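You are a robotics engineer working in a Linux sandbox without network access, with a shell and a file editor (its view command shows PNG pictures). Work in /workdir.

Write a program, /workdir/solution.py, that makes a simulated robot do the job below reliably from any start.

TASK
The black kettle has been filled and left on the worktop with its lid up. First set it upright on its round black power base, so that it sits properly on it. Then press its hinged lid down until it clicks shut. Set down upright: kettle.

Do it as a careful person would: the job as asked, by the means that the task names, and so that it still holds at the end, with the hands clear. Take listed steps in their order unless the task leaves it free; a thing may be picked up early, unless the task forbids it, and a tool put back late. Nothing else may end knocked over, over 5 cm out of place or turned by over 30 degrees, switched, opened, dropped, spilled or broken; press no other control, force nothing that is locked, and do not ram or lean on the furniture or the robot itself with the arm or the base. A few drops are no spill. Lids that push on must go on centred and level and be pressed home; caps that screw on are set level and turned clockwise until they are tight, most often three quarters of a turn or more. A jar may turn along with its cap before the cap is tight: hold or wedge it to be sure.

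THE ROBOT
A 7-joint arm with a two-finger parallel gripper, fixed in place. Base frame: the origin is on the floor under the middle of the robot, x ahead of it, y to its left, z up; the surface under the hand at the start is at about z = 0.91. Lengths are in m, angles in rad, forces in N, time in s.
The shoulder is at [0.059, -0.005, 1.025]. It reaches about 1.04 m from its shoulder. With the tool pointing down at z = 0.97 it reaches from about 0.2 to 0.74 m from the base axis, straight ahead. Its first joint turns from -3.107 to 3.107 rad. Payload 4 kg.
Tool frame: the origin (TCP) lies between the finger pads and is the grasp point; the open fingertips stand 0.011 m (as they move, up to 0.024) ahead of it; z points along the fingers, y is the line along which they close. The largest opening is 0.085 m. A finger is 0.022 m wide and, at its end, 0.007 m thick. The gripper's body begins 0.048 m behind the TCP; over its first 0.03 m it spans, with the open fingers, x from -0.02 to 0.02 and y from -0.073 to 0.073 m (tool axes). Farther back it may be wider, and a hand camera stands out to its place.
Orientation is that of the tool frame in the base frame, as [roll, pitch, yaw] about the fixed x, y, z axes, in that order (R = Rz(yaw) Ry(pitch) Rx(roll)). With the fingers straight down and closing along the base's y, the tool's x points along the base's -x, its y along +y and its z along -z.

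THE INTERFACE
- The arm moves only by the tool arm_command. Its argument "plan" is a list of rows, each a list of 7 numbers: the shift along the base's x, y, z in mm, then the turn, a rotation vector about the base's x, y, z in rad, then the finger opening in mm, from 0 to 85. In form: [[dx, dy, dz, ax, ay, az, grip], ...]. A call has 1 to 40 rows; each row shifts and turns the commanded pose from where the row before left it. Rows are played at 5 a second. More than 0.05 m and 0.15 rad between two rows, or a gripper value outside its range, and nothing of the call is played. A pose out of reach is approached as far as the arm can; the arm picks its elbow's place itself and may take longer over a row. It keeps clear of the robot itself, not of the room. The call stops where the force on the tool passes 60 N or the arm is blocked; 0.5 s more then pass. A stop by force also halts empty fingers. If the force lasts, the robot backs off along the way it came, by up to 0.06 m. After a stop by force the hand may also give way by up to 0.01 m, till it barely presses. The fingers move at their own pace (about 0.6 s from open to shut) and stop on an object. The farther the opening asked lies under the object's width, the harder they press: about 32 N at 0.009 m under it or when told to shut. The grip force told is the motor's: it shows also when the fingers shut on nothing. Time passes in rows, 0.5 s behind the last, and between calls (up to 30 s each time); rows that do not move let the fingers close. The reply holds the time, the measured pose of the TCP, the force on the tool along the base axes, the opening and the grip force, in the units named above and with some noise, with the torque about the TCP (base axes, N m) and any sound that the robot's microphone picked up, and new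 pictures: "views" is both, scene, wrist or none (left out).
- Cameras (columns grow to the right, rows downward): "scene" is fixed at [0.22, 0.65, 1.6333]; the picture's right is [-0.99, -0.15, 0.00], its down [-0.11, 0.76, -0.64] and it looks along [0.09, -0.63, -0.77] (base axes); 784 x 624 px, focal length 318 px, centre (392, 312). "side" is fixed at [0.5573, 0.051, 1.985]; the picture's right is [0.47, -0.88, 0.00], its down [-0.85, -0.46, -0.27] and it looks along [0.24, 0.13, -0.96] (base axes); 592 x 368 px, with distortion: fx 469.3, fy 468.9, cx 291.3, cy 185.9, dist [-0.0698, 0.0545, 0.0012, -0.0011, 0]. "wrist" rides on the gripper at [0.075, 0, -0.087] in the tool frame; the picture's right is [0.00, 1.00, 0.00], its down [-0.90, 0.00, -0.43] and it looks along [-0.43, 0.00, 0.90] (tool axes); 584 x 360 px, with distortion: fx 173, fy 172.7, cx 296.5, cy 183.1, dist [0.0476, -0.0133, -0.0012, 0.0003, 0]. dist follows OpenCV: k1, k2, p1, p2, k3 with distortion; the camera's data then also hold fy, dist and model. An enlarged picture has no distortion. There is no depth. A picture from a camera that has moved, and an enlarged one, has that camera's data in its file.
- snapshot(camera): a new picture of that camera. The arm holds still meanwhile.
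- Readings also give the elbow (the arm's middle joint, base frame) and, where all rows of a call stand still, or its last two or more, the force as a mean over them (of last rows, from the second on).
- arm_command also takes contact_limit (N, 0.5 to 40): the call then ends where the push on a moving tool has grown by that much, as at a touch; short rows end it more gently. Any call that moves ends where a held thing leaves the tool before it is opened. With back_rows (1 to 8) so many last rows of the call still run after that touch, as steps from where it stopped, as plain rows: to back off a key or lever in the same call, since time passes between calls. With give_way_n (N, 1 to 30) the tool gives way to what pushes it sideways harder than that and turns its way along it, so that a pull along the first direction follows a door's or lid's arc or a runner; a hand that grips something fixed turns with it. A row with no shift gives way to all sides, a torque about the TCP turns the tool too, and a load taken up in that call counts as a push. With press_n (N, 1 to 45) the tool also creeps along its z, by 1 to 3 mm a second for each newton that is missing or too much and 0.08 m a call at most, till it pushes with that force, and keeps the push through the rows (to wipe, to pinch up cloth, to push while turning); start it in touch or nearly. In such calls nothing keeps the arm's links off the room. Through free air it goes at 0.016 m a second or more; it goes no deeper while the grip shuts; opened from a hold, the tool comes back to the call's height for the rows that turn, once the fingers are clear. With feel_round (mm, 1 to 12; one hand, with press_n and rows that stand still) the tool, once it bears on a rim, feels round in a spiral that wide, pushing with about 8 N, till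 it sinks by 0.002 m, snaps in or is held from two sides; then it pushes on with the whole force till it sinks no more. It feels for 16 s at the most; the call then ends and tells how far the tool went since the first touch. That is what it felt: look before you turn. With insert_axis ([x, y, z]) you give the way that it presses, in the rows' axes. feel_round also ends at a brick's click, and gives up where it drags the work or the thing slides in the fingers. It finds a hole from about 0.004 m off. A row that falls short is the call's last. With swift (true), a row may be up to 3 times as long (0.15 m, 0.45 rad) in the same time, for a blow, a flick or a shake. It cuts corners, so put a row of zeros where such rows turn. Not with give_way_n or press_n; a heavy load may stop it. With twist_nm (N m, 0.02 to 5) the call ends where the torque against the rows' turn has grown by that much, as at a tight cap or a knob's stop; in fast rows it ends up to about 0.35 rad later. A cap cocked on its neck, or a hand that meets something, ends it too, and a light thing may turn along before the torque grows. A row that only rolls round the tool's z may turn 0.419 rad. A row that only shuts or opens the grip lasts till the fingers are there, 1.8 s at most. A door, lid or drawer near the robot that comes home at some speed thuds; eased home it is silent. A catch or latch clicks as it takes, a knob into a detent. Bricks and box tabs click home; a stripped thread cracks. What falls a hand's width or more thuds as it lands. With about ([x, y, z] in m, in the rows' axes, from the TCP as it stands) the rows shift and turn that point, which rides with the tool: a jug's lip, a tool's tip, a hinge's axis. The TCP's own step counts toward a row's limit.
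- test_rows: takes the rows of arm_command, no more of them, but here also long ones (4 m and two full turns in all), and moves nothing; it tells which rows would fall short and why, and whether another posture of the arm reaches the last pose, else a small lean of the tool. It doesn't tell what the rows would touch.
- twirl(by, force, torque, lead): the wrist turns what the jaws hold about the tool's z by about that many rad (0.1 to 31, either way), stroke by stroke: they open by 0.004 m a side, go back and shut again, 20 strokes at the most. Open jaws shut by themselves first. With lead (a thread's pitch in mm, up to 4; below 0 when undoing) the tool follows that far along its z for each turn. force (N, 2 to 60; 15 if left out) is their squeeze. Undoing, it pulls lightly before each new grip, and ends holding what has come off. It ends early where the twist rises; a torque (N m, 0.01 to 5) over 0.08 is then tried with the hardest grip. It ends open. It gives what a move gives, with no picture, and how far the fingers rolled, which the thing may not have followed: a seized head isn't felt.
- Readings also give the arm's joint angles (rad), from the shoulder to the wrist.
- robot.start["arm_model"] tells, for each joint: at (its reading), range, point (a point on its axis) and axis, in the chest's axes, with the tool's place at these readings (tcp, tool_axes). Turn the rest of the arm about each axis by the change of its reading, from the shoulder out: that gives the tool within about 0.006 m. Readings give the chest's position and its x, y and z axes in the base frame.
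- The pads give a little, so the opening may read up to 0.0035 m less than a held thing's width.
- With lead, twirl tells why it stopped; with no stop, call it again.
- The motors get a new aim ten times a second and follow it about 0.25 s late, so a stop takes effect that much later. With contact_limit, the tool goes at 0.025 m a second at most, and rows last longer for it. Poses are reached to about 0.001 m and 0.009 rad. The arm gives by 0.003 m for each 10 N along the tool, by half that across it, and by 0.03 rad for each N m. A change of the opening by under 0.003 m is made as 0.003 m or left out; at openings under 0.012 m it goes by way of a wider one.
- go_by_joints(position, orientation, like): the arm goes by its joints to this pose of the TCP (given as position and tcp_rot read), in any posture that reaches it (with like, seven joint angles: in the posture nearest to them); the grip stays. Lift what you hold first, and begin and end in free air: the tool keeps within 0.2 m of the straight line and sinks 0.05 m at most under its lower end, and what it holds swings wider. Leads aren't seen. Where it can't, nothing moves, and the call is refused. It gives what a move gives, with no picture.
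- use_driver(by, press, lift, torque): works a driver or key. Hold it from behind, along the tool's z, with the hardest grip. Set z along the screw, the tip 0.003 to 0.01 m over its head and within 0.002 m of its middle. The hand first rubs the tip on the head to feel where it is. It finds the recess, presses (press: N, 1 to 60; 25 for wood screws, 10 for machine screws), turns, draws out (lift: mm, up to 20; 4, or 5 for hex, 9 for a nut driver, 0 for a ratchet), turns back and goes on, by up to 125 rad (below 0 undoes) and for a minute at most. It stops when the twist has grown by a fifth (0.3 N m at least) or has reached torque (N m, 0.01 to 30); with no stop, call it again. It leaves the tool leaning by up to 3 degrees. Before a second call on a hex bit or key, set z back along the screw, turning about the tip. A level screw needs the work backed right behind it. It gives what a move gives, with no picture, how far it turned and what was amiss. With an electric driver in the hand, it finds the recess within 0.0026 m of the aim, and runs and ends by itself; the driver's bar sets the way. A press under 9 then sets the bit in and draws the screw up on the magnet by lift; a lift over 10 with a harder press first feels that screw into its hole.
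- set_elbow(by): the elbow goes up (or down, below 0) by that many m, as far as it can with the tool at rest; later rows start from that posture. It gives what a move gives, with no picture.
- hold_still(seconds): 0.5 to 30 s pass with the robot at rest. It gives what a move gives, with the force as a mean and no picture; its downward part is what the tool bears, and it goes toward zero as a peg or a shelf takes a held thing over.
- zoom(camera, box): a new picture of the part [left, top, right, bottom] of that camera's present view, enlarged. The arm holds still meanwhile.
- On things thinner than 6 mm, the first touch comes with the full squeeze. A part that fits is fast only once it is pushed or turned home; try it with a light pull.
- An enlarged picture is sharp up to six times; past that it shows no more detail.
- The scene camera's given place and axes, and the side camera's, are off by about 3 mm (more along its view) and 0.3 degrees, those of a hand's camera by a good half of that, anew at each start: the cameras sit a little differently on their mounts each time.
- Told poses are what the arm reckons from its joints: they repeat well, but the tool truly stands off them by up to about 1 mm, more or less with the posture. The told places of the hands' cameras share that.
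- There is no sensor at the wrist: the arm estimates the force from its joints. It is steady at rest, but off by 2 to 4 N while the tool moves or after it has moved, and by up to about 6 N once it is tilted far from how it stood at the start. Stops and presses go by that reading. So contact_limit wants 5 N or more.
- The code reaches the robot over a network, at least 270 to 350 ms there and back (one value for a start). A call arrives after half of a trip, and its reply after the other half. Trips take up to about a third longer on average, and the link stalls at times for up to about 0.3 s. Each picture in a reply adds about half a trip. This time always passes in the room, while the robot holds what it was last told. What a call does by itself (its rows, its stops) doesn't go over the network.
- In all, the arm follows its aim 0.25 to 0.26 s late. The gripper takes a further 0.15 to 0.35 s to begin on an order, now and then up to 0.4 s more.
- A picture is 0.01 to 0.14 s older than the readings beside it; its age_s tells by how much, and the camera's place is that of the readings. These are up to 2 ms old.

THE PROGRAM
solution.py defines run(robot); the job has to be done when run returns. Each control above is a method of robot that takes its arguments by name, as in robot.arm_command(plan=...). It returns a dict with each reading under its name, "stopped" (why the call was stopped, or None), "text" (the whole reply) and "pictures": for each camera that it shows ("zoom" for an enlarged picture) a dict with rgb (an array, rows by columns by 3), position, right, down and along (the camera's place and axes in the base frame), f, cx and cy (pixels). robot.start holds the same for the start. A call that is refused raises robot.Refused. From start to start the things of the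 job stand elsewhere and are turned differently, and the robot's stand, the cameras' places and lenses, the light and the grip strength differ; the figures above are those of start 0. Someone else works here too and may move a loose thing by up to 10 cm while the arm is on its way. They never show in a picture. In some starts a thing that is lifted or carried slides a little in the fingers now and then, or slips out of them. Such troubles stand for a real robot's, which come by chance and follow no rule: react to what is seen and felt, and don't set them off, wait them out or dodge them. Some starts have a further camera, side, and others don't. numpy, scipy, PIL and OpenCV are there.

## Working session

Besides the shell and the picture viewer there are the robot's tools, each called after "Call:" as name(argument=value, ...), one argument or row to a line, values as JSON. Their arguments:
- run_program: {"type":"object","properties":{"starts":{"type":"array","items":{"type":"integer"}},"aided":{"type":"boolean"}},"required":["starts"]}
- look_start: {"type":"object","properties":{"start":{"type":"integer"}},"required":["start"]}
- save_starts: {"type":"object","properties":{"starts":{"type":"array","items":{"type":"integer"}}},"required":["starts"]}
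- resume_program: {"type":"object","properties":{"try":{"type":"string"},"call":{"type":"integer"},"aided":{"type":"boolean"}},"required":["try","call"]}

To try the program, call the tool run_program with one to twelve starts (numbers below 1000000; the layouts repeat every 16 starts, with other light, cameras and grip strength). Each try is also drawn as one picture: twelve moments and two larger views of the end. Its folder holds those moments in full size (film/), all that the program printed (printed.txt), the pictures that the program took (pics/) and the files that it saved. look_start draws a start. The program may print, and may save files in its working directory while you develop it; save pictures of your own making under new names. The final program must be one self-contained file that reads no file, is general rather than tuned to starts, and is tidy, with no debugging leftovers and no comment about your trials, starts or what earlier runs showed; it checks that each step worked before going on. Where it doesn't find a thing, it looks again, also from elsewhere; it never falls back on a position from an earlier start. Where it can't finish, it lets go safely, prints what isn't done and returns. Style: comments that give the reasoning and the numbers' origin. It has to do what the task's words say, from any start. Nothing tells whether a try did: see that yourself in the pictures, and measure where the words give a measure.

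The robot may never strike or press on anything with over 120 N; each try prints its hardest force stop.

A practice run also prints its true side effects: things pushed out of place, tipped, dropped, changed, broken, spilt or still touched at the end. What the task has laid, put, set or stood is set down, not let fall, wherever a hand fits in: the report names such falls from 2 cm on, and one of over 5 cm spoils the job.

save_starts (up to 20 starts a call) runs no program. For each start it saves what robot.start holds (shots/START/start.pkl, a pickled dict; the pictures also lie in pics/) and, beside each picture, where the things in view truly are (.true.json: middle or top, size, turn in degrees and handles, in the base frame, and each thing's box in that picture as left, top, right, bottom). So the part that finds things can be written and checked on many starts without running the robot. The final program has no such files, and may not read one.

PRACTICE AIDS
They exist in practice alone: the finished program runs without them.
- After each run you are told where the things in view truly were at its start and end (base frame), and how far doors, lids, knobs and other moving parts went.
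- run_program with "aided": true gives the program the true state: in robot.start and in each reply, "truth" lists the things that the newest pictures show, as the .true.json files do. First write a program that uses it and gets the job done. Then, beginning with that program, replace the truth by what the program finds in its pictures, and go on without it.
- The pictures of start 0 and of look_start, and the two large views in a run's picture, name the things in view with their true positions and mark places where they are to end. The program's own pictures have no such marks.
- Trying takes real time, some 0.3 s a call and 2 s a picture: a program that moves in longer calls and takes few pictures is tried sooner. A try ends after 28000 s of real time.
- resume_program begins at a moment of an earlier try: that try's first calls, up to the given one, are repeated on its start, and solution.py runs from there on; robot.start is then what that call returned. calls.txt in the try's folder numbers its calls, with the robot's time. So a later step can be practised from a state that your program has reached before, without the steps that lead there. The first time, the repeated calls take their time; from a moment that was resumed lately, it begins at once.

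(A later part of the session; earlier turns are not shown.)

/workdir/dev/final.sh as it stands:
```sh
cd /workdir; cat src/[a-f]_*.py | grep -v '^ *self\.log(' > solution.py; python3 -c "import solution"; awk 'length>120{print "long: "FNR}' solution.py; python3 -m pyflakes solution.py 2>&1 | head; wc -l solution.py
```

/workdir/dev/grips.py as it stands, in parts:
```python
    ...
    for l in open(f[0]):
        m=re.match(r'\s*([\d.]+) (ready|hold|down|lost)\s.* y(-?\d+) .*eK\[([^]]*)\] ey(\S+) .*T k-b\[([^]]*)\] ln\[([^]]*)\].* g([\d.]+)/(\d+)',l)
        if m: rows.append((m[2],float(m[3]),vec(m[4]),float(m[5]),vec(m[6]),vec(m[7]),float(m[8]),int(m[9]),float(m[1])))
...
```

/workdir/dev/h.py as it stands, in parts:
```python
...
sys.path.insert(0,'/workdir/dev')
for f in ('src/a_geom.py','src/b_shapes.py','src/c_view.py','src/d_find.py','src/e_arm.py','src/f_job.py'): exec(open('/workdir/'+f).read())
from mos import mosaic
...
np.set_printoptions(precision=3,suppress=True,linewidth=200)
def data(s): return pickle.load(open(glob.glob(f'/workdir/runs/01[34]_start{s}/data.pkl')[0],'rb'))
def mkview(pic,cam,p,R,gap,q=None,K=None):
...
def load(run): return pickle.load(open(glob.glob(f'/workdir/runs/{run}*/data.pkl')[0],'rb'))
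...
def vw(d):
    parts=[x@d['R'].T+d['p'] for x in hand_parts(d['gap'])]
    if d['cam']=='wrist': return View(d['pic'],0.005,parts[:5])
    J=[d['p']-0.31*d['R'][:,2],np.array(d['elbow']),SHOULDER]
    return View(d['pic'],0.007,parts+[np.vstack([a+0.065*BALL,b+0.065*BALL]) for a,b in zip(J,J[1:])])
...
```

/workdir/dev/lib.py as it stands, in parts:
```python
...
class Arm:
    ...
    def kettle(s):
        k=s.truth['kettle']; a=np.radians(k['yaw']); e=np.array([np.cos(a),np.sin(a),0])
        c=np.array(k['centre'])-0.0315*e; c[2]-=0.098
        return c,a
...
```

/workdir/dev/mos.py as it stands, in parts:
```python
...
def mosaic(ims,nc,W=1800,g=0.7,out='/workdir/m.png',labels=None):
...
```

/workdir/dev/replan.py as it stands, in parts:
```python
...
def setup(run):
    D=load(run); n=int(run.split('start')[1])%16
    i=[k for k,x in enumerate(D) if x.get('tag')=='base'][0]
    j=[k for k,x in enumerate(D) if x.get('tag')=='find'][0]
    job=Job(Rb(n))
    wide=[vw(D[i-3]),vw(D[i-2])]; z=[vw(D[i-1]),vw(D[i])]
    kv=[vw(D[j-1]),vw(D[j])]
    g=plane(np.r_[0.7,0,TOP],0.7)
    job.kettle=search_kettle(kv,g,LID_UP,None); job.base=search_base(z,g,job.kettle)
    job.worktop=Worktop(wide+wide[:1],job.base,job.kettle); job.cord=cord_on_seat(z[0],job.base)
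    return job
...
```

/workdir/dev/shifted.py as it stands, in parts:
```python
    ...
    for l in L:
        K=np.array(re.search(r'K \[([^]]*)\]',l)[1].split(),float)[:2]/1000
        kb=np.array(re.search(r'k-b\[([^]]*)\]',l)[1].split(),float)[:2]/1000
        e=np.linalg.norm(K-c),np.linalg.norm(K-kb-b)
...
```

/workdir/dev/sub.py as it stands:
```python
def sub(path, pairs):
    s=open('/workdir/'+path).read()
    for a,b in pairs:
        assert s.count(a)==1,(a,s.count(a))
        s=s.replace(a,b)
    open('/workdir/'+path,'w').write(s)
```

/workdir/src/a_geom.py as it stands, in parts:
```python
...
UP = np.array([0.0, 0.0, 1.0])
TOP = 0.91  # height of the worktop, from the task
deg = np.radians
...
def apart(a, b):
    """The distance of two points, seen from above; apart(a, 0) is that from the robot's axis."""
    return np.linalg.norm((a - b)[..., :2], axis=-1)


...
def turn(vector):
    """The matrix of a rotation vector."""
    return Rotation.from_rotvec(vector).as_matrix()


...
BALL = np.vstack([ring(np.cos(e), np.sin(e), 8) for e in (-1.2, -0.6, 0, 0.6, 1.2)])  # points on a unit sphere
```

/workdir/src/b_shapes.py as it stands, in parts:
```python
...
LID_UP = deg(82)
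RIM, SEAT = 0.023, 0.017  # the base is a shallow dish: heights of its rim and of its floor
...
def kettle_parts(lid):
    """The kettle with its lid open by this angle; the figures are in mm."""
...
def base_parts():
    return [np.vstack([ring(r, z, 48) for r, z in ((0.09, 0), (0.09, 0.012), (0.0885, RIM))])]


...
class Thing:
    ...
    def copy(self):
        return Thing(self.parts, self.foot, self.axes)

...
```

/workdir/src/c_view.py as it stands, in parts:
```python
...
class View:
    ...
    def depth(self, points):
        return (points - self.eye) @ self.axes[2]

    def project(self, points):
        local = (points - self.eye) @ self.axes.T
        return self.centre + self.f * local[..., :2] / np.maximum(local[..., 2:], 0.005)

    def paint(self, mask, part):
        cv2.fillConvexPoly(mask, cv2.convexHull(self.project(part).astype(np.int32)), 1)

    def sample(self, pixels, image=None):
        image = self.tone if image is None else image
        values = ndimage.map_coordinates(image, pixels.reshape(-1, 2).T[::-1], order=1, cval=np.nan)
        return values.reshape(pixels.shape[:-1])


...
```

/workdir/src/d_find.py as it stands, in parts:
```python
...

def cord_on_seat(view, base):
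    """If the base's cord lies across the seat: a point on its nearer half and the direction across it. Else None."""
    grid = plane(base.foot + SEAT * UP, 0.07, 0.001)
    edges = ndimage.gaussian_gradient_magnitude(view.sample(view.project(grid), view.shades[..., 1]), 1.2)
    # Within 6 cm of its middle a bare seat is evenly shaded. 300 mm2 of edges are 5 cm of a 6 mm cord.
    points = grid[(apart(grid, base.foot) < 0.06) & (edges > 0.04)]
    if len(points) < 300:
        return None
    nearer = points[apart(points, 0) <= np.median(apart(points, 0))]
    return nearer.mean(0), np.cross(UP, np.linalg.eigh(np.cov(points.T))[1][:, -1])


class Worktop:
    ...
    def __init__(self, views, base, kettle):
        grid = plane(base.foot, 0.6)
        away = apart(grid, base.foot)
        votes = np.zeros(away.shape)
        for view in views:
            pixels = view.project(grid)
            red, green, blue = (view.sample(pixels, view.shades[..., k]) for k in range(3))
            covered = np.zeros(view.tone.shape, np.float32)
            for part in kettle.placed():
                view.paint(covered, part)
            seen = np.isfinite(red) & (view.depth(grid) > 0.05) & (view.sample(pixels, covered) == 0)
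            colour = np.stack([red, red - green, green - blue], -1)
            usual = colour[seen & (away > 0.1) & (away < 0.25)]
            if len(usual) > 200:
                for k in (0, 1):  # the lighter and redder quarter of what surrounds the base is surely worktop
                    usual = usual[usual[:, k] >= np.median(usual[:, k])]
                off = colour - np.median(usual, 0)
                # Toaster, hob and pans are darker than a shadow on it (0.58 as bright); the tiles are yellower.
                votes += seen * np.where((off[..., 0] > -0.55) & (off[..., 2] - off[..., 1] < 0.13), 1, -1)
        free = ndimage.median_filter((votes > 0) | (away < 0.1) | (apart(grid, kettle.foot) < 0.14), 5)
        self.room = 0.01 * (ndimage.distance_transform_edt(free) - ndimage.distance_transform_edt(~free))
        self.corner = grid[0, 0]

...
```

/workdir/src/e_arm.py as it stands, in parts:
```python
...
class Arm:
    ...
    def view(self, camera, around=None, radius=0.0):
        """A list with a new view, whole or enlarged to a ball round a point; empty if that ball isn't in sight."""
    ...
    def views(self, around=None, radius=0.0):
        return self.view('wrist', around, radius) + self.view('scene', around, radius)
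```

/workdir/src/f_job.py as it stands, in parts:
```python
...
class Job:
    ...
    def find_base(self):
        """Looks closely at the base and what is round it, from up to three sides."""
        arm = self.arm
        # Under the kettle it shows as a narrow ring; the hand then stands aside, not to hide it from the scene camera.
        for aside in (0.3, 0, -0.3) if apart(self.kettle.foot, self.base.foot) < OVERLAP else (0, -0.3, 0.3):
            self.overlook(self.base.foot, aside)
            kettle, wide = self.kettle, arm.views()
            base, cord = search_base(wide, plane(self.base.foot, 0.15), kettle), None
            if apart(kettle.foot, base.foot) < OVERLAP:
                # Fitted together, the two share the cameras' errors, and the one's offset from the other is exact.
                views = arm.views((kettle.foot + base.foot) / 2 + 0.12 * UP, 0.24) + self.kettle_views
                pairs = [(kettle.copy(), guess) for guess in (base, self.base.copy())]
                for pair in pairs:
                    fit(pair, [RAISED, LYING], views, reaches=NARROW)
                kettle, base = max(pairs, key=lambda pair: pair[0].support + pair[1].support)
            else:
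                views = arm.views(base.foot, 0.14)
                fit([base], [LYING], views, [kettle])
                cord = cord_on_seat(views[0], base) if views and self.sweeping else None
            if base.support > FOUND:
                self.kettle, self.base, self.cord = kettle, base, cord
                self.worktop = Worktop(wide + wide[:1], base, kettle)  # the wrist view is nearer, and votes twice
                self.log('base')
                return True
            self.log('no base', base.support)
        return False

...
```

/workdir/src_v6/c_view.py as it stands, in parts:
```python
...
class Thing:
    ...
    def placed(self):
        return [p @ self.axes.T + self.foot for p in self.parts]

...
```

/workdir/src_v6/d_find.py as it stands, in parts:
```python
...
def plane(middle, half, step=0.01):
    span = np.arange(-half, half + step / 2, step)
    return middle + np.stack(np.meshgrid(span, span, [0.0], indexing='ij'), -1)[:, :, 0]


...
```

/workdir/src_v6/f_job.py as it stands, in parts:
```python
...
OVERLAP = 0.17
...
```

```bash
cd /workdir && cp -r src src_v7 && python3 - <<'E'
exec(open('dev/sub.py').read())
sub('src/c_view.py',[('''    def sample(self, pixels, image=None):
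''','''    def hides(self, thing, points):
        """Whether the thing, with 8 mm added for the error of its place and for blur, covers each of the points."""
        mask = np.zeros(self.tone.shape, np.uint8)
        for part in thing.placed():
            self.paint(mask, (part[:, None] + 0.008 * BALL).reshape(-1, 3))
        return self.sample(self.project(points), np.float32(mask)) > 0

    def sample(self, pixels, image=None):
''')])
sub('src/d_find.py',[('''def cord_on_seat(view, base):''','''def cord_on_seat(view, base, kettle):'''),
('''(edges > 0.04)]''','''(edges > 0.04) & ~view.hides(kettle, grid)]'''),
('''            covered = np.zeros(view.tone.shape, np.float32)
            for part in kettle.placed():
                view.paint(covered, part)
            seen = np.isfinite(red) & (view.depth(grid) > 0.05) & (view.sample(pixels, covered) == 0)
''','''            seen = np.isfinite(red) & (view.depth(grid) > 0.05) & ~view.hides(kettle, grid)
''')])
sub('src/f_job.py',[('cord_on_seat(views[0], base)','cord_on_seat(views[0], base, kettle)')])
E
sed -i 's/cord_on_seat(z\[0\],job.base)/cord_on_seat(z[0],job.base,job.kettle)/' dev/replan.py
cat > dev/cm.py <<'E'
from h import *
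import re
for d in sorted(glob.glob('/workdir/runs/0[345]*/data.pkl')):
    run=d.split('/')[-2]
    if int(run[:3])<35: continue
    D=pickle.load(open(d,'rb'))
    L=[l for l in open(d.replace('data.pkl','log.txt')) if len(l.split())>2 and l.split()[1]=='base']
    I=[k for k,x in enumerate(D) if x.get('tag')=='base']
    allL=open(d.replace('data.pkl','log.txt')).read().splitlines()
    out=[]
    for i in I:
        l=min(L,key=lambda l:abs(float(l.split()[0])-D[i]['time']))
        K=np.array(re.search(r'K \[([^]]*)\]',l)[1].split(),float)/1000; kb=np.array(re.search(r'k-b\[([^]]*)\]',l)[1].split(),float)/1000
        y=deg(float(re.search(r' y(-?\d+)',l)[1]))
        if np.hypot(*kb[:2])<OVERLAP or D[i-1]['cam']!='wrist': continue
        f=[x for x in allL[:allL.index(l.rstrip('\n'))] if len(x.split())>2 and x.split()[1]=='find'][-1].split()
        up=float(f[3])+2*(float(f[2])-float(f[4]))>0.12
        k=Thing(kettle_parts(LID_UP*up),K,turn(y*UP)); b=Thing(base_parts(),np.r_[(K-kb)[:2],TOP],np.eye(3))
        v=vw(D[i-1]); grid=plane(b.foot+SEAT*UP,0.07,0.001)
        e=ndimage.gaussian_gradient_magnitude(v.sample(v.project(grid),v.shades[...,1]),1.2)
        m=(apart(grid,b.foot)<0.06); h=v.hides(k,grid)
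        out.append('%d/%d h%.0f%%'%((m&(e>0.04)).sum(),(m&(e>0.04)&~h).sum(),100*(m&h).sum()/m.sum()))
    print(run,int(run.split('start')[1])%16,out)
E
cd dev && OMP_NUM_THREADS=2 python3 cm.py
```

```text
035_start18 2 ['1261/1261 h0%']
035_start29 13 ['1048/1048 h0%']
035_start30 14 ['971/971 h0%']
035_start37 5 ['65/65 h0%', '63/56 h0%']
036_start32 0 ['939/939 h0%', '1096/1086 h0%']
036_start35 3 ['12/12 h0%']
036_start39 7 ['13/13 h0%', '12/12 h0%']
036_start40 8 ['1/1 h0%', '8/8 h0%']
036_start41 9 ['77/77 h0%', '29/29 h0%', '38/38 h0%']
036_start42 10 ['0/0 h0%', '0/0 h0%']
037_start40 8 ['0/0 h0%', '4/4 h0%', '12/12 h0%']
037_start43 11 ['45/45 h0%', '33/33 h0%', '23/23 h0%']
037_start52 4 ['7/7 h0%', '5/5 h0%', '23/23 h0%']
038_start101 5 ['109/109 h0%']
038_start102 6 ['0/0 h0%', '0/0 h0%', '0/0 h0%']
038_start103 7 ['0/0 h0%', '23/23 h0%']
038_start104 8 ['0/0 h0%']
038_start105 9 ['227/227 h0%', '94/94 h0%', '134/134 h0%', '130/130 h0%']
038_start106 10 ['0/0 h0%', '0/0 h0%']
038_start107 11 ['55/55 h0%']
038_start108 12 ['0/0 h0%', '0/0 h0%']
039_start109 13 ['1208/1208 h0%']
039_start110 14 ['1072/1072 h0%']
039_start111 15 ['0/0 h0%', '0/0 h0%']
039_start112 0 ['875/875 h0%', '931/931 h0%', '938/938 h0%']
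039_start113 1 ['1/1 h0%']
039_start114 2 ['1254/1254 h0%']
039_start115 3 ['22/22 h0%']
039_start116 4 ['0/0 h0%']
042_start0 0 ['985/985 h0%', '1004/1004 h0%']
042_start13 13 ['853/853 h0%', '0/0 h0%']
042_start2 2 ['1266/1266 h0%', '146/146 h0%']
043_start109 13 ['1312/1312 h0%']
043_start13 13 ['873/873 h0%', '811/811 h0%']
044_start13 13 ['859/859 h0%']
044_start14 14 ['1040/1040 h0%', '684/684 h0%', '574/574 h0%']
044_start2 2 ['1259/1259 h0%']
044_start45 13 ['1139/1139 h0%']
045_start14 14 ['1062/1062 h0%']
045_start34 2 ['1178/1178 h0%']
045_start46 14 ['1023/1023 h0%']
045_start61 13 ['1173/1173 h0%']
045_start62 14 ['1001/1001 h0%']
046_start112 0 []
047_start112 0 []
048_start112 0 []
049_start112 0 []
050_start118 6 ['322/322 h0%', '228/228 h0%']
050_start119 7 ['230/230 h0%', '265/265 h0%']
050_start121 9 ['2/2 h0%', '0/0 h0%', '3/3 h0%']
050_start124 12 ['0/0 h0%', '0/0 h0%']
050_start125 13 ['1187/1187 h0%']
050_start129 1 ['0/0 h0%', '0/0 h0%']
051_start40 8 ['0/0 h0%', '3/3 h0%', '3/3 h0%', '890/25 h11%', '3/3 h0%']
051_start43 11 ['48/48 h0%', '32/32 h0%', '27/27 h0%', '55/55 h0%']
```

```bash
cd /workdir/dev && cat > cm2.py <<'E'
from h import *
import re
ims=[];labs=[]
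for run,idx in (('050_start118',0),('050_start119',1),('038_start105',0),('044_start14',2),('042_start2',1),('042_start13',0)):
    d=f'/workdir/runs/{run}/data.pkl'
    D=pickle.load(open(d,'rb'))
    L=[l for l in open(d.replace('data.pkl','log.txt')) if len(l.split())>2 and l.split()[1]=='base']
    I=[k for k,x in enumerate(D) if x.get('tag')=='base']; n=0
    for i in I:
        l=min(L,key=lambda l:abs(float(l.split()[0])-D[i]['time']))
        K=np.array(re.search(r'K \[([^]]*)\]',l)[1].split(),float)/1000; kb=np.array(re.search(r'k-b\[([^]]*)\]',l)[1].split(),float)/1000
        if np.hypot(*kb[:2])<OVERLAP or D[i-1]['cam']!='wrist': continue
        if n==idx:
            b=Thing(base_parts(),np.r_[(K-kb)[:2],TOP],np.eye(3))
            v=vw(D[i-1]); grid=plane(b.foot+SEAT*UP,0.07,0.001)
            s=v.sample(v.project(grid),v.shades[...,1])
            e=ndimage.gaussian_gradient_magnitude(s,1.2); m=(apart(grid,b.foot)<0.06)
            g=np.clip((np.nan_to_num(s)-np.nanmedian(s))*200+128,0,255).astype(np.uint8); g=np.dstack([g]*3); g2=g.copy(); g2[m&(e>0.04)]=(0,0,255)
            ims.append(cv2.resize(np.hstack([g,g2]),None,fx=2,fy=2,interpolation=0)); labs.append(run)
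            print(run,[(t,int((m&(e>t)).sum())) for t in (0.04,0.05,0.06,0.08)])
        n+=1
mosaic(ims,2,labels=labs)
E
python3 cm2.py; grep route ../runs/050_start118/log.txt
```

```text
050_start118 [(0.04, 322), (0.05, 95), (0.06, 24), (0.08, 4)]
050_start119 [(0.04, 265), (0.05, 63), (0.06, 6), (0.08, 0)]
038_start105 [(0.04, 227), (0.05, 53), (0.06, 13), (0.08, 0)]
044_start14 [(0.04, 574), (0.05, 329), (0.06, 244), (0.08, 182)]
042_start2 [(0.04, 146), (0.05, 66), (0.06, 25), (0.08, 6)]
042_start13 [(0.04, 853), (0.05, 745), (0.06, 639), (0.08, 488)]
 78.6 route     [-156.0, 114.0, 115.0] [-59.0, 0.0, 115.0] 0.0
```

View /workdir/m.png

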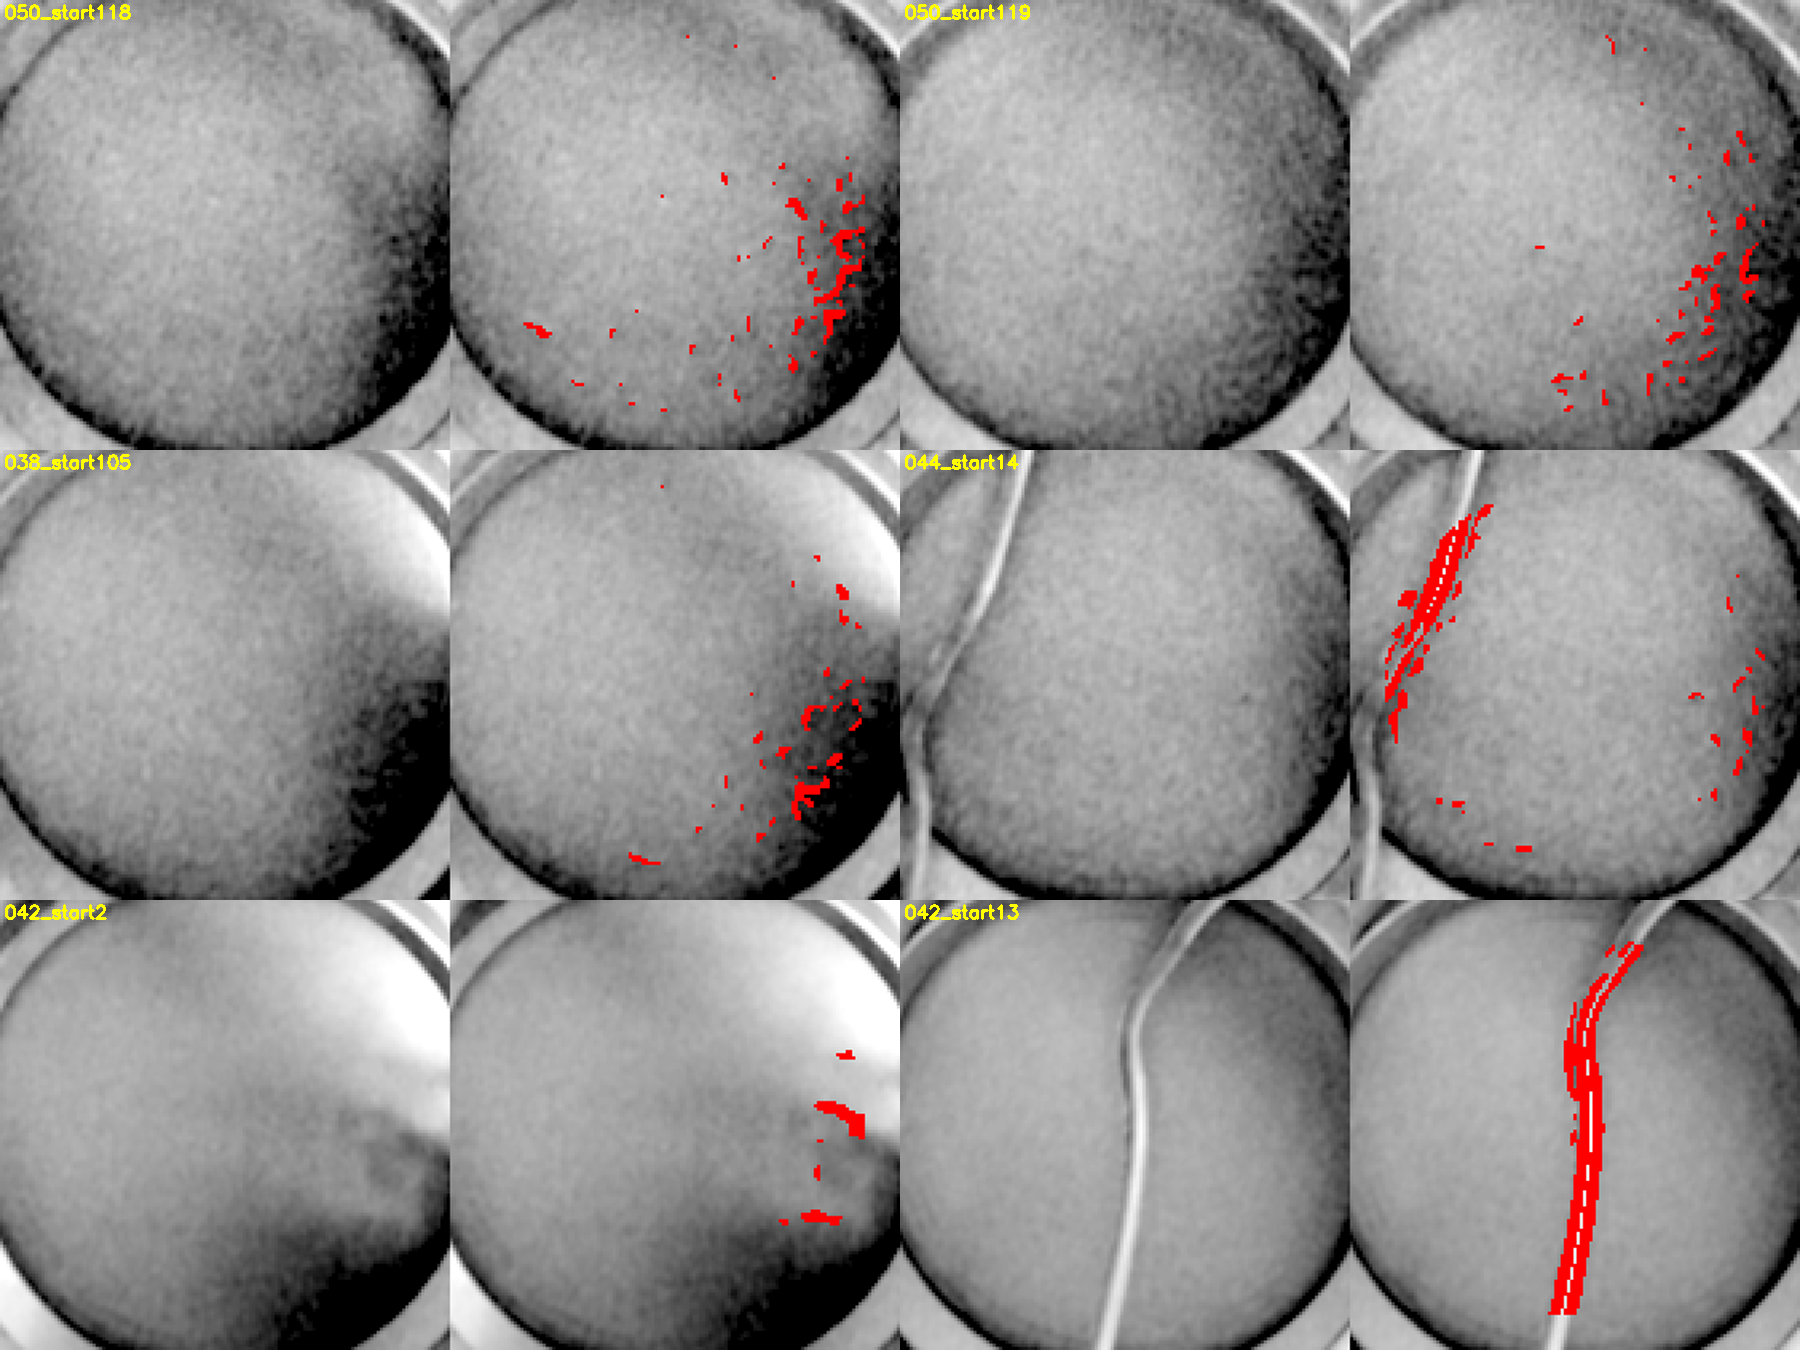

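```bash
cd /workdir/dev && sed -i "s|out.append('%d/%d h%.0f%%'.*|out.append('/'.join(str((m\&(e>t)\&~h).sum()) for t in (0.04,0.06)))|" cm.py && OMP_NUM_THREADS=2 python3 cm.py | awk '{printf "%s ", $0; if(NR%2==0) print ""}' | sed "s/[][',]//g"
```

```text
035_start18 2 1261/1055 035_start29 13 1048/888 
035_start30 14 971/679 035_start37 5 65/0 56/3 
036_start32 0 939/660 1086/828 036_start35 3 12/0 
036_start39 7 13/0 12/0 036_start40 8 1/0 8/0 
036_start41 9 77/0 29/0 38/0 036_start42 10 0/0 0/0 
037_start40 8 0/0 4/0 12/0 037_start43 11 45/0 33/0 23/0 
037_start52 4 7/0 5/0 23/0 038_start101 5 109/0 
038_start102 6 0/0 0/0 0/0 038_start103 7 0/0 23/0 
038_start104 8 0/0 038_start105 9 227/13 94/0 134/3 130/1 
038_start106 10 0/0 0/0 038_start107 11 55/0 
038_start108 12 0/0 0/0 039_start109 13 1208/959 
039_start110 14 1072/867 039_start111 15 0/0 0/0 
039_start112 0 875/646 931/782 938/786 039_start113 1 1/0 
039_start114 2 1254/1044 039_start115 3 22/0 
039_start116 4 0/0 042_start0 0 985/775 1004/795 
042_start13 13 853/639 0/0 042_start2 2 1266/1066 146/25 
043_start109 13 1312/992 043_start13 13 873/649 811/587 
044_start13 13 859/662 044_start14 14 1040/814 684/400 574/244 
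044_start2 2 1259/1042 044_start45 13 1139/967 
045_start14 14 1062/807 045_start34 2 1178/946 
045_start46 14 1023/739 045_start61 13 1173/973 
045_start62 14 1001/780 046_start112 0  
047_start112 0  048_start112 0  
049_start112 0  050_start118 6 322/24 228/20 
050_start119 7 230/2 265/6 050_start121 9 2/0 0/0 3/0 
050_start124 12 0/0 0/0 050_start125 13 1187/987 
050_start129 1 0/0 0/0 051_start40 8 0/0 3/0 3/0 25/4 3/0 
051_start43 11 48/0 32/0 27/0 55/0 
```

```bash
cd /workdir/dev && OMP_NUM_THREADS=2 python3 replan.py 045_start14 045_start34 045_start61 045_start46 050_start125 042_start0 044_start13 | grep start; cd /workdir && python3 - <<'E'
exec(open('dev/sub.py').read())
sub('src/d_find.py',[('''    # Within 6 cm of its middle a bare seat is evenly shaded. 300 mm2 of edges are 5 cm of a 6 mm cord.
''','''    # Within 6 cm of its middle a bare seat is evenly shaded, and grain seldom makes a slope of 6 % per mm.
'''),('(edges > 0.04)','(edges > 0.06)'),('    if len(points) < 300:\n','    if len(points) < 150:  # in mm2: 2.5 cm of a 6 mm cord\n')])
E
cd dev; OMP_NUM_THREADS=2 python3 replan.py 045_start14 045_start34 045_start61 045_start46 050_start125 042_start0 044_start13 | grep start
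```

```text
045_start14 [[-71, 197, 149], [-20, 56, 149], [16, 17, 149], [0, 0, 124]] out -10
045_start34 [[-51, 199, 131], [3, 59, 131], [15, 18, 131], [0, 0, 106]] out -8
045_start61 [[-123, 169, 126], [-35, 48, 126], [5, 23, 126], [0, 0, 101]] out -14
045_start46 [[-70, 197, 149], [-20, 56, 149], [16, 17, 149], [0, 0, 124]] out -10
050_start125 [[-123, 169, 116], [-35, 48, 116], [5, 23, 116], [0, 0, 91]] out -14
042_start0 [[-162, 132, 115], [-46, 37, 115], [16, 17, 115], [0, 0, 90]] out -9
044_start13 [[-129, 160, 116], [-21, 55, 116], [5, 23, 116], [0, 0, 91]] out -14
045_start14 [[-71, 197, 149], [-20, 56, 149], [16, 17, 149], [0, 0, 124]] out -10
045_start34 [[-51, 199, 131], [3, 59, 131], [15, 18, 131], [0, 0, 106]] out -8
045_start61 [[-123, 169, 126], [-35, 48, 126], [5, 23, 126], [0, 0, 101]] out -14
045_start46 [[-70, 197, 149], [-20, 56, 149], [16, 17, 149], [0, 0, 124]] out -10
050_start125 [[-123, 169, 116], [-35, 48, 116], [5, 23, 116], [0, 0, 91]] out -14
042_start0 [[-162, 132, 115], [-46, 37, 115], [16, 17, 115], [0, 0, 90]] out -9
044_start13 [[-129, 160, 116], [-21, 55, 116], [5, 23, 116], [0, 0, 91]] out -14
```

```bash
cd /workdir && sh dev/final.sh && cp solution.py final_v2.py && grep -n "log(\|open(\|pickle" solution.py
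```

```text
python3.13: No module named pyflakes
1139 solution.py
206:        self.shades = np.log(cv2.GaussianBlur(self.rgb.astype(np.float32), (0, 0), 0.9) + 10)
```

Call:
run_program(
  starts=[209,210,211,212,213,214,215,216],
)

```text
start 209: the program ran to its end; ended at 259 s after 107 calls; force stops 0; side effects: none; picture: runs/052_start209/film.png
truly, at the start (base frame, m): kettle middle [0.626, 0.214, 1.008], turned -106.0 degrees; kettle base top [0.791, -0.218, 0.928], turned 138.0 degrees; kettle lid middle [0.62, 0.193, 1.166], turned to 81.9 degrees (shut 0.0, open 82.0); kettle switch middle [0.526, 0.216, 0.932], turned to -0.0 degrees (shut 0.0, open 14.0); hob power key middle [0.296, -0.063, 0.916], slid to -0.0 (shut 0.0, open 0.002); dryer water tank middle [0.601, 0.095, 0.762], slid to 0.0 (shut 0.0, open 0.26); pan lid middle [0.368, -0.269, 1.021], turned -135.0 degrees; toaster browning dial middle [0.857, 0.084, 0.948], turned to 100.0 degrees (shut 0.0, open 250.0); pan lid middle [0.573, -0.325, 1.031], turned -135.0 degrees; dryer dial middle [0.301, -0.043, 0.762], turned to 0.0 degrees (shut 0.0, open 300.0); saucepan middle [0.351, -0.322, 0.967], turned -107.0 degrees; stew pan middle [0.573, -0.325, 0.964], turned -135.0 degrees
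truly, at the end (base frame, m): kettle middle [0.789, -0.191, 1.024], turned 97.0 degrees; kettle base top [0.791, -0.218, 0.927], turned 138.0 degrees; kettle lid middle [0.792, -0.219, 1.125], turned to -0.0 degrees (shut 0.0, open 82.0); pan lid middle [0.368, -0.269, 1.021], turned -135.0 degrees; pan lid middle [0.573, -0.325, 1.031], turned -135.0 degrees
truly, parts that move: kettle lid turns from 0 (shut) to 82 (open) degrees: 81.9 at the start, -0 to 82 on the way, -0 at the end; kettle switch turns from 0 (shut) to 14 (open) degrees: -0 at the start, -0 to -0 on the way, 0 at the end; hob power key slides from 0 (shut) to 2 (open) mm: -0 at the start, -0 to -0 on the way, -0 at the end; dryer water tank slides from 0 (shut) to 260 (open) mm: 0 at the start, 0 to 0 on the way, 0 at the end; toaster browning dial turns from 0 (shut) to 250 (open) degrees: 100 at the start, 100 to 100 on the way, 100 at the end; dryer dial turns from 0 (shut) to 300 (open) degrees: 0 at the start, 0 to 0 on the way, 0 at the end; toaster lever slides from 0 (shut) to 76 (open) mm: -0 at the start, -0 to -0 on the way, -0 at the end; toaster cancel button slides from 0 (shut) to 2 (open) mm: -0 at the start, -0 to -0 on the way, -0 at the end
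Done: the kettle sits on its base, and its lid has clicked shut.

start 210: the program ran to its end; ended at 208 s after 97 calls; force stops 0; side effects: none; picture: runs/052_start210/film.png
truly, at the start (base frame, m): kettle middle [0.625, 0.229, 1.008], turned 119.0 degrees; kettle base top [0.805, -0.117, 0.927], turned 55.0 degrees; kettle lid middle [0.614, 0.248, 1.166], turned to 81.9 degrees (shut 0.0, open 82.0); hob power key middle [0.332, -0.028, 0.916], slid to -0.0 (shut 0.0, open 0.002); hob minus key middle [0.303, -0.056, 0.916], slid to -0.0 (shut 0.0, open 0.002); hob plus key middle [0.275, -0.084, 0.916], slid to -0.0 (shut 0.0, open 0.002); kettle switch middle [0.697, 0.297, 0.932], turned to -0.0 degrees (shut 0.0, open 14.0); pan lid middle [0.403, -0.233, 1.021], turned -135.0 degrees; dryer water tank middle [0.636, 0.131, 0.762], slid to 0.0 (shut 0.0, open 0.26); saucepan middle [0.387, -0.287, 0.967], turned -107.0 degrees; kettle cord middle [0.819, -0.138, 1.03]; pan lid middle [0.608, -0.29, 1.031], turned -135.0 degrees; kettle base middle [0.805, -0.117, 0.921], turned 55.0 degrees; stew pan middle [0.608, -0.29, 0.964], turned -135.0 degrees; toaster browning dial middle [0.892, 0.119, 0.948], turned to 100.0 degrees (shut 0.0, open 250.0)
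truly, at the end (base frame, m): kettle middle [0.79, -0.092, 1.024], turned 119.0 degrees; kettle base top [0.806, -0.125, 0.927], turned 62.0 degrees; kettle lid middle [0.803, -0.116, 1.125], turned to -0.0 degrees (shut 0.0, open 82.0); pan lid middle [0.403, -0.233, 1.021], turned -135.0 degrees; kettle cord middle [0.803, -0.166, 1.035]
truly, parts that move: kettle lid turns from 0 (shut) to 82 (open) degrees: 81.9 at the start, -0 to 81.9 on the way, -0 at the end; hob power key slides from 0 (shut) to 2 (open) mm: -0 at the start, -0 to -0 on the way, -0 at the end; hob minus key slides from 0 (shut) to 2 (open) mm: -0 at the start, -0 to -0 on the way, -0 at the end; hob plus key slides from 0 (shut) to 2 (open) mm: -0 at the start, -0 to -0 on the way, -0 at the end; kettle switch turns from 0 (shut) to 14 (open) degrees: -0 at the start, -0 to -0 on the way, 0 at the end; dryer water tank slides from 0 (shut) to 260 (open) mm: 0 at the start, 0 to 0 on the way, 0 at the end; toaster browning dial turns from 0 (shut) to 250 (open) degrees: 100 at the start, 100 to 100 on the way, 100 at the end; toaster cancel button slides from 0 (shut) to 2 (open) mm: -0 at the start, -0 to -0 on the way, -0 at the end
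Done: the kettle sits on its base, and its lid has clicked shut.

start 211: the program ran to its end; ended at 193 s after 85 calls; force stops 0; side effects: none; picture: runs/052_start211/film.png
truly, at the start (base frame, m): kettle middle [0.744, 0.271, 1.008], turned 166.0 degrees; kettle base top [0.805, -0.08, 0.927], turned -67.0 degrees; kettle lid middle [0.723, 0.276, 1.166], turned to 81.9 degrees (shut 0.0, open 82.0); pan lid middle [0.403, -0.233, 1.021], turned -135.0 degrees; pan lid middle [0.608, -0.29, 1.031], turned -135.0 degrees; saucepan middle [0.387, -0.287, 0.967], turned -107.0 degrees; hob power key middle [0.332, -0.028, 0.916], slid to -0.0 (shut 0.0, open 0.002); stew pan middle [0.608, -0.29, 0.964], turned -135.0 degrees; hob minus key middle [0.303, -0.056, 0.916], slid to -0.0 (shut 0.0, open 0.002); hob plus key middle [0.275, -0.084, 0.916], slid to -0.0 (shut 0.0, open 0.002); hob one zone key middle [0.233, -0.127, 0.916], slid to -0.0 (shut 0.0, open 0.002); hob two zone key middle [0.204, -0.155, 0.916], slid to -0.0 (shut 0.0, open 0.002); hob three zone key middle [0.176, -0.183, 0.916], slid to -0.0 (shut 0.0, open 0.002); kettle base middle [0.805, -0.08, 0.921], turned -67.0 degrees; dryer dial middle [0.336, -0.008, 0.762], turned to 0.0 degrees (shut 0.0, open 300.0); hob four zone key middle [0.148, -0.211, 0.916], slid to -0.0 (shut 0.0, open 0.002)
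truly, at the end (base frame, m): kettle middle [0.792, -0.054, 1.024], turned 118.0 degrees; kettle base top [0.805, -0.08, 0.927], turned -67.0 degrees; kettle lid middle [0.804, -0.079, 1.125], turned to -0.0 degrees (shut 0.0, open 82.0); hob power key middle [0.332, -0.028, 0.916], slid to -0.0 (shut 0.0, open 0.002); pan lid middle [0.403, -0.233, 1.021], turned -135.0 degrees; hob minus key middle [0.303, -0.056, 0.916], slid to -0.0 (shut 0.0, open 0.002)
truly, parts that move: kettle lid turns from 0 (shut) to 82 (open) degrees: 81.9 at the start, -0 to 81.9 on the way, -0 at the end; hob power key slides from 0 (shut) to 2 (open) mm: -0 at the start, -0 to -0 on the way, -0 at the end; hob minus key slides from 0 (shut) to 2 (open) mm: -0 at the start, -0 to -0 on the way, -0 at the end; hob plus key slides from 0 (shut) to 2 (open) mm: -0 at the start, -0 to -0 on the way, -0 at the end; hob one zone key slides from 0 (shut) to 2 (open) mm: -0 at the start, -0 to -0 on the way, -0 at the end; hob two zone key slides from 0 (shut) to 2 (open) mm: -0 at the start, -0 to -0 on the way, -0 at the end; hob three zone key slides from 0 (shut) to 2 (open) mm: -0 at the start, -0 to -0 on the way, -0 at the end; dryer dial turns from 0 (shut) to 300 (open) degrees: 0 at the start, 0 to 0 on the way, 0 at the end
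Done: the kettle sits on its base, and its lid has clicked shut.

start 212: the program ran to its end; ended at 199 s after 85 calls; force stops 0; side effects: none; picture: runs/052_start212/film.png
truly, at the start (base frame, m): kettle middle [0.661, 0.187, 1.008], turned 178.0 degrees; kettle base top [0.882, -0.136, 0.927], turned -22.0 degrees; kettle lid middle [0.639, 0.188, 1.166], turned to 81.9 degrees (shut 0.0, open 82.0); hob power key middle [0.367, -0.063, 0.916], slid to -0.0 (shut 0.0, open 0.002); hob minus key middle [0.339, -0.091, 0.916], slid to -0.0 (shut 0.0, open 0.002); kettle switch middle [0.641, 0.285, 0.932], turned to -0.0 degrees (shut 0.0, open 14.0); hob plus key middle [0.31, -0.12, 0.916], slid to -0.0 (shut 0.0, open 0.002); pan lid middle [0.438, -0.269, 1.021], turned -135.0 degrees; hob one zone key middle [0.268, -0.162, 0.916], slid to -0.0 (shut 0.0, open 0.002); dryer dial middle [0.371, -0.043, 0.762], turned to 0.0 degrees (shut 0.0, open 300.0); saucepan middle [0.422, -0.322, 0.967], turned -107.0 degrees; dryer water tank middle [0.671, 0.095, 0.762], slid to 0.0 (shut 0.0, open 0.26); hob two zone key middle [0.24, -0.19, 0.916], slid to -0.0 (shut 0.0, open 0.002); pan lid middle [0.643, -0.325, 1.031], turned -135.0 degrees
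truly, at the end (base frame, m): kettle middle [0.867, -0.111, 1.024], turned 119.0 degrees; kettle base top [0.882, -0.136, 0.927], turned -22.0 degrees; kettle lid middle [0.88, -0.136, 1.125], turned to -0.0 degrees (shut 0.0, open 82.0)
truly, parts that move: kettle lid turns from 0 (shut) to 82 (open) degrees: 81.9 at the start, -0 to 81.9 on the way, -0 at the end; hob power key slides from 0 (shut) to 2 (open) mm: -0 at the start, -0 to -0 on the way, -0 at the end; hob minus key slides from 0 (shut) to 2 (open) mm: -0 at the start, -0 to -0 on the way, -0 at the end; kettle switch turns from 0 (shut) to 14 (open) degrees: -0 at the start, -0 to -0 on the way, 0 at the end; hob plus key slides from 0 (shut) to 2 (open) mm: -0 at the start, -0 to -0 on the way, -0 at the end; hob one zone key slides from 0 (shut) to 2 (open) mm: -0 at the start, -0 to -0 on the way, -0 at the end; dryer dial turns from 0 (shut) to 300 (open) degrees: 0 at the start, 0 to 0 on the way, 0 at the end; dryer water tank slides from 0 (shut) to 260 (open) mm: 0 at the start, 0 to 0 on the way, 0 at the end
Done: the kettle sits on its base, and its lid has clicked shut.

start 213: the program ran to its end; ended at 201 s after 89 calls; force stops 0; side effects: none; picture: runs/052_start213/film.png
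truly, at the start (base frame, m): kettle middle [0.519, -0.42, 1.008], turned 92.0 degrees; kettle base top [0.489, -0.777, 0.927], turned -165.0 degrees; kettle lid middle [0.518, -0.398, 1.166], turned to 81.9 degrees (shut 0.0, open 82.0)
truly, at the end (base frame, m): kettle middle [0.504, -0.75, 1.024], turned 61.0 degrees; kettle base top [0.489, -0.777, 0.927], turned -165.0 degrees; kettle lid middle [0.49, -0.774, 1.125], turned to -0.0 degrees (shut 0.0, open 82.0)
truly, parts that move: kettle lid turns from 0 (shut) to 82 (open) degrees: 81.9 at the start, -0 to 81.9 on the way, -0 at the end; hob power key slides from 0 (shut) to 2 (open) mm: -0 at the start, -0 to -0 on the way, -0 at the end; hob minus key slides from 0 (shut) to 2 (open) mm: -0 at the start, -0 to -0 on the way, -0 at the end; hob plus key slides from 0 (shut) to 2 (open) mm: -0 at the start, -0 to -0 on the way, -0 at the end; kettle switch turns from 0 (shut) to 14 (open) degrees: -0 at the start, -0 to -0 on the way, 0 at the end; grease filter flap turns from 0 (shut) to 70 (open) degrees: 0.4 at the start, 0.4 to 0.4 on the way, 0.4 at the end; kettle socket switch turns from 0 (shut) to 16 (open) degrees: 16 at the start, 16 to 16 on the way, 16 at the end; toaster browning dial turns from 0 (shut) to 250 (open) degrees: 100 at the start, 100 to 100 on the way, 100 at the end
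Done: the kettle sits on its base, and its lid has clicked shut.

start 214: the program ran to its end; ended at 270 s after 109 calls; force stops 0; side effects: none; picture: runs/052_start214/film.png
truly, at the start (base frame, m): kettle middle [0.738, 0.204, 1.008], turned -92.0 degrees; kettle base top [0.9, -0.153, 0.927], turned 21.0 degrees; kettle lid middle [0.737, 0.182, 1.166], turned to 81.9 degrees (shut 0.0, open 82.0); kettle switch middle [0.64, 0.184, 0.932], turned to -0.0 degrees (shut 0.0, open 14.0); hob power key middle [0.367, -0.063, 0.916], slid to -0.0 (shut 0.0, open 0.002); hob minus key middle [0.339, -0.091, 0.916], slid to -0.0 (shut 0.0, open 0.002); hob plus key middle [0.31, -0.12, 0.916], slid to -0.0 (shut 0.0, open 0.002); pan lid middle [0.438, -0.269, 1.021], turned -135.0 degrees; hob one zone key middle [0.268, -0.162, 0.916], slid to -0.0 (shut 0.0, open 0.002); dryer dial middle [0.371, -0.043, 0.762], turned to 0.0 degrees (shut 0.0, open 300.0); saucepan middle [0.422, -0.322, 0.967], turned -107.0 degrees; dryer water tank middle [0.671, 0.095, 0.762], slid to 0.0 (shut 0.0, open 0.26); hob two zone key middle [0.24, -0.19, 0.916], slid to -0.0 (shut 0.0, open 0.002); pan lid middle [0.643, -0.325, 1.031], turned -135.0 degrees; dryer start button middle [0.323, -0.094, 0.75], slid to -0.0 (shut 0.0, open 0.003)
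truly, at the end (base frame, m): kettle middle [0.883, -0.126, 1.024], turned 113.0 degrees; kettle base top [0.9, -0.153, 0.927], turned 21.0 degrees; kettle lid middle [0.894, -0.152, 1.125], turned to -0.0 degrees (shut 0.0, open 82.0)
truly, parts that move: kettle lid turns from 0 (shut) to 82 (open) degrees: 81.9 at the start, -0 to 82 on the way, -0 at the end; kettle switch turns from 0 (shut) to 14 (open) degrees: -0 at the start, -0 to -0 on the way, 0 at the end; hob power key slides from 0 (shut) to 2 (open) mm: -0 at the start, -0 to -0 on the way, -0 at the end; hob minus key slides from 0 (shut) to 2 (open) mm: -0 at the start, -0 to -0 on the way, -0 at the end; hob plus key slides from 0 (shut) to 2 (open) mm: -0 at the start, -0 to -0 on the way, -0 at the end; hob one zone key slides from 0 (shut) to 2 (open) mm: -0 at the start, -0 to -0 on the way, -0 at the end; dryer dial turns from 0 (shut) to 300 (open) degrees: 0 at the start, 0 to 0 on the way, 0 at the end; dryer water tank slides from 0 (shut) to 260 (open) mm: 0 at the start, 0 to 0 on the way, 0 at the end
Done: the kettle sits on its base, and its lid has clicked shut.

start 215: the program ran to its end; ended at 246 s after 103 calls; force stops 0; side effects: none; picture: runs/052_start215/film.png
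truly, at the start (base frame, m): kettle middle [0.634, 0.078, 1.008], turned -169.0 degrees; kettle base top [0.893, -0.135, 0.927], turned 144.0 degrees; kettle lid middle [0.613, 0.074, 1.166], turned to 81.9 degrees (shut 0.0, open 82.0); hob power key middle [0.332, -0.028, 0.916], slid to -0.0 (shut 0.0, open 0.002); hob minus key middle [0.303, -0.056, 0.916], slid to -0.0 (shut 0.0, open 0.002); hob plus key middle [0.275, -0.084, 0.916], slid to -0.0 (shut 0.0, open 0.002); pan lid middle [0.403, -0.233, 1.021], turned -135.0 degrees; hob one zone key middle [0.233, -0.127, 0.916], slid to -0.0 (shut 0.0, open 0.002); hob two zone key middle [0.204, -0.155, 0.916], slid to -0.0 (shut 0.0, open 0.002); saucepan middle [0.387, -0.287, 0.967], turned -107.0 degrees; kettle switch middle [0.593, 0.169, 0.932], turned to -0.0 degrees (shut 0.0, open 14.0); hob three zone key middle [0.176, -0.183, 0.916], slid to -0.0 (shut 0.0, open 0.002); pan lid middle [0.608, -0.29, 1.031], turned -135.0 degrees; stew pan middle [0.608, -0.29, 0.964], turned -135.0 degrees
truly, at the end (base frame, m): kettle middle [0.887, -0.101, 1.024], turned 107.0 degrees; kettle base top [0.893, -0.135, 0.927], turned 144.0 degrees; kettle lid middle [0.895, -0.128, 1.125], turned to -0.0 degrees (shut 0.0, open 82.0); toaster browning dial middle [0.892, 0.119, 0.948], turned to 100.0 degrees (shut 0.0, open 250.0)
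truly, parts that move: kettle lid turns from 0 (shut) to 82 (open) degrees: 81.9 at the start, -0 to 81.9 on the way, -0 at the end; hob power key slides from 0 (shut) to 2 (open) mm: -0 at the start, -0 to -0 on the way, -0 at the end; hob minus key slides from 0 (shut) to 2 (open) mm: -0 at the start, -0 to -0 on the way, -0 at the end; hob plus key slides from 0 (shut) to 2 (open) mm: -0 at the start, -0 to -0 on the way, -0 at the end; hob one zone key slides from 0 (shut) to 2 (open) mm: -0 at the start, -0 to -0 on the way, -0 at the end; hob two zone key slides from 0 (shut) to 2 (open) mm: -0 at the start, -0 to -0 on the way, -0 at the end; kettle switch turns from 0 (shut) to 14 (open) degrees: -0 at the start, -0 to -0 on the way, 0 at the end; hob three zone key slides from 0 (shut) to 2 (open) mm: -0 at the start, -0 to -0 on the way, -0 at the end
Done: the kettle sits on its base, and its lid has clicked shut.

start 216: the program ran to its end; ended at 203 s after 83 calls; force stops 0; side effects: none; picture: runs/052_start216/film.png
truly, at the start (base frame, m): kettle middle [0.785, 0.226, 1.008], turned 105.0 degrees; kettle base top [0.856, -0.115, 0.927], turned -169.0 degrees; kettle lid middle [0.779, 0.246, 1.166], turned to 81.9 degrees (shut 0.0, open 82.0); hob power key middle [0.402, -0.098, 0.916], slid to -0.0 (shut 0.0, open 0.002); hob minus key middle [0.374, -0.127, 0.916], slid to -0.0 (shut 0.0, open 0.002); hob plus key middle [0.346, -0.155, 0.916], slid to -0.0 (shut 0.0, open 0.002); hob one zone key middle [0.303, -0.197, 0.916], slid to -0.0 (shut 0.0, open 0.002); pan lid middle [0.474, -0.304, 1.021], turned -135.0 degrees; dryer dial middle [0.407, -0.079, 0.762], turned to 0.0 degrees (shut 0.0, open 300.0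); dryer water tank middle [0.707, 0.06, 0.762], slid to 0.0 (shut 0.0, open 0.26); hob two zone key middle [0.275, -0.226, 0.916], slid to -0.0 (shut 0.0, open 0.002); saucepan middle [0.457, -0.357, 0.967], turned -107.0 degrees
truly, at the end (base frame, m): kettle middle [0.839, -0.086, 1.024], turned 117.0 degrees; kettle base top [0.856, -0.115, 0.927], turned -169.0 degrees; kettle lid middle [0.851, -0.111, 1.125], turned to -0.0 degrees (shut 0.0, open 82.0); hob power key middle [0.402, -0.098, 0.916], slid to -0.0 (shut 0.0, open 0.002)
truly, parts that move: kettle lid turns from 0 (shut) to 82 (open) degrees: 81.9 at the start, -0 to 82 on the way, -0 at the end; hob power key slides from 0 (shut) to 2 (open) mm: -0 at the start, -0 to -0 on the way, -0 at the end; hob minus key slides from 0 (shut) to 2 (open) mm: -0 at the start, -0 to -0 on the way, -0 at the end; hob plus key slides from 0 (shut) to 2 (open) mm: -0 at the start, -0 to -0 on the way, -0 at the end; hob one zone key slides from 0 (shut) to 2 (open) mm: -0 at the start, -0 to -0 on the way, -0 at the end; dryer dial turns from 0 (shut) to 300 (open) degrees: 0 at the start, 0 to 0 on the way, 0 at the end; dryer water tank slides from 0 (shut) to 260 (open) mm: 0 at the start, 0 to 0 on the way, 0 at the end; hob two zone key slides from 0 (shut) to 2 (open) mm: -0 at the start, -0 to -0 on the way, -0 at the end
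Done: the kettle sits on its base, and its lid has clicked shut.
```

```bash
cd /workdir && cmp solution.py final_v2.py && echo same && ls runs | tail -9 && ls runs/052_start210 runs/052_start210/film
```

```text
same
051_start43
052_start209
052_start210
052_start211
052_start212
052_start213
052_start214
052_start215
052_start216
runs/052_start210:
calls.txt
film
film.png
pics
printed.txt
solution.py

runs/052_start210/film:
00_0s.png
01_18s.png
02_24s.png
03_54s.png
04_75s.png
05_87s.png
06_104s.png
07_119s.png
08_142s.png
09_171s.png
10_193s.png
11_208s.png
```

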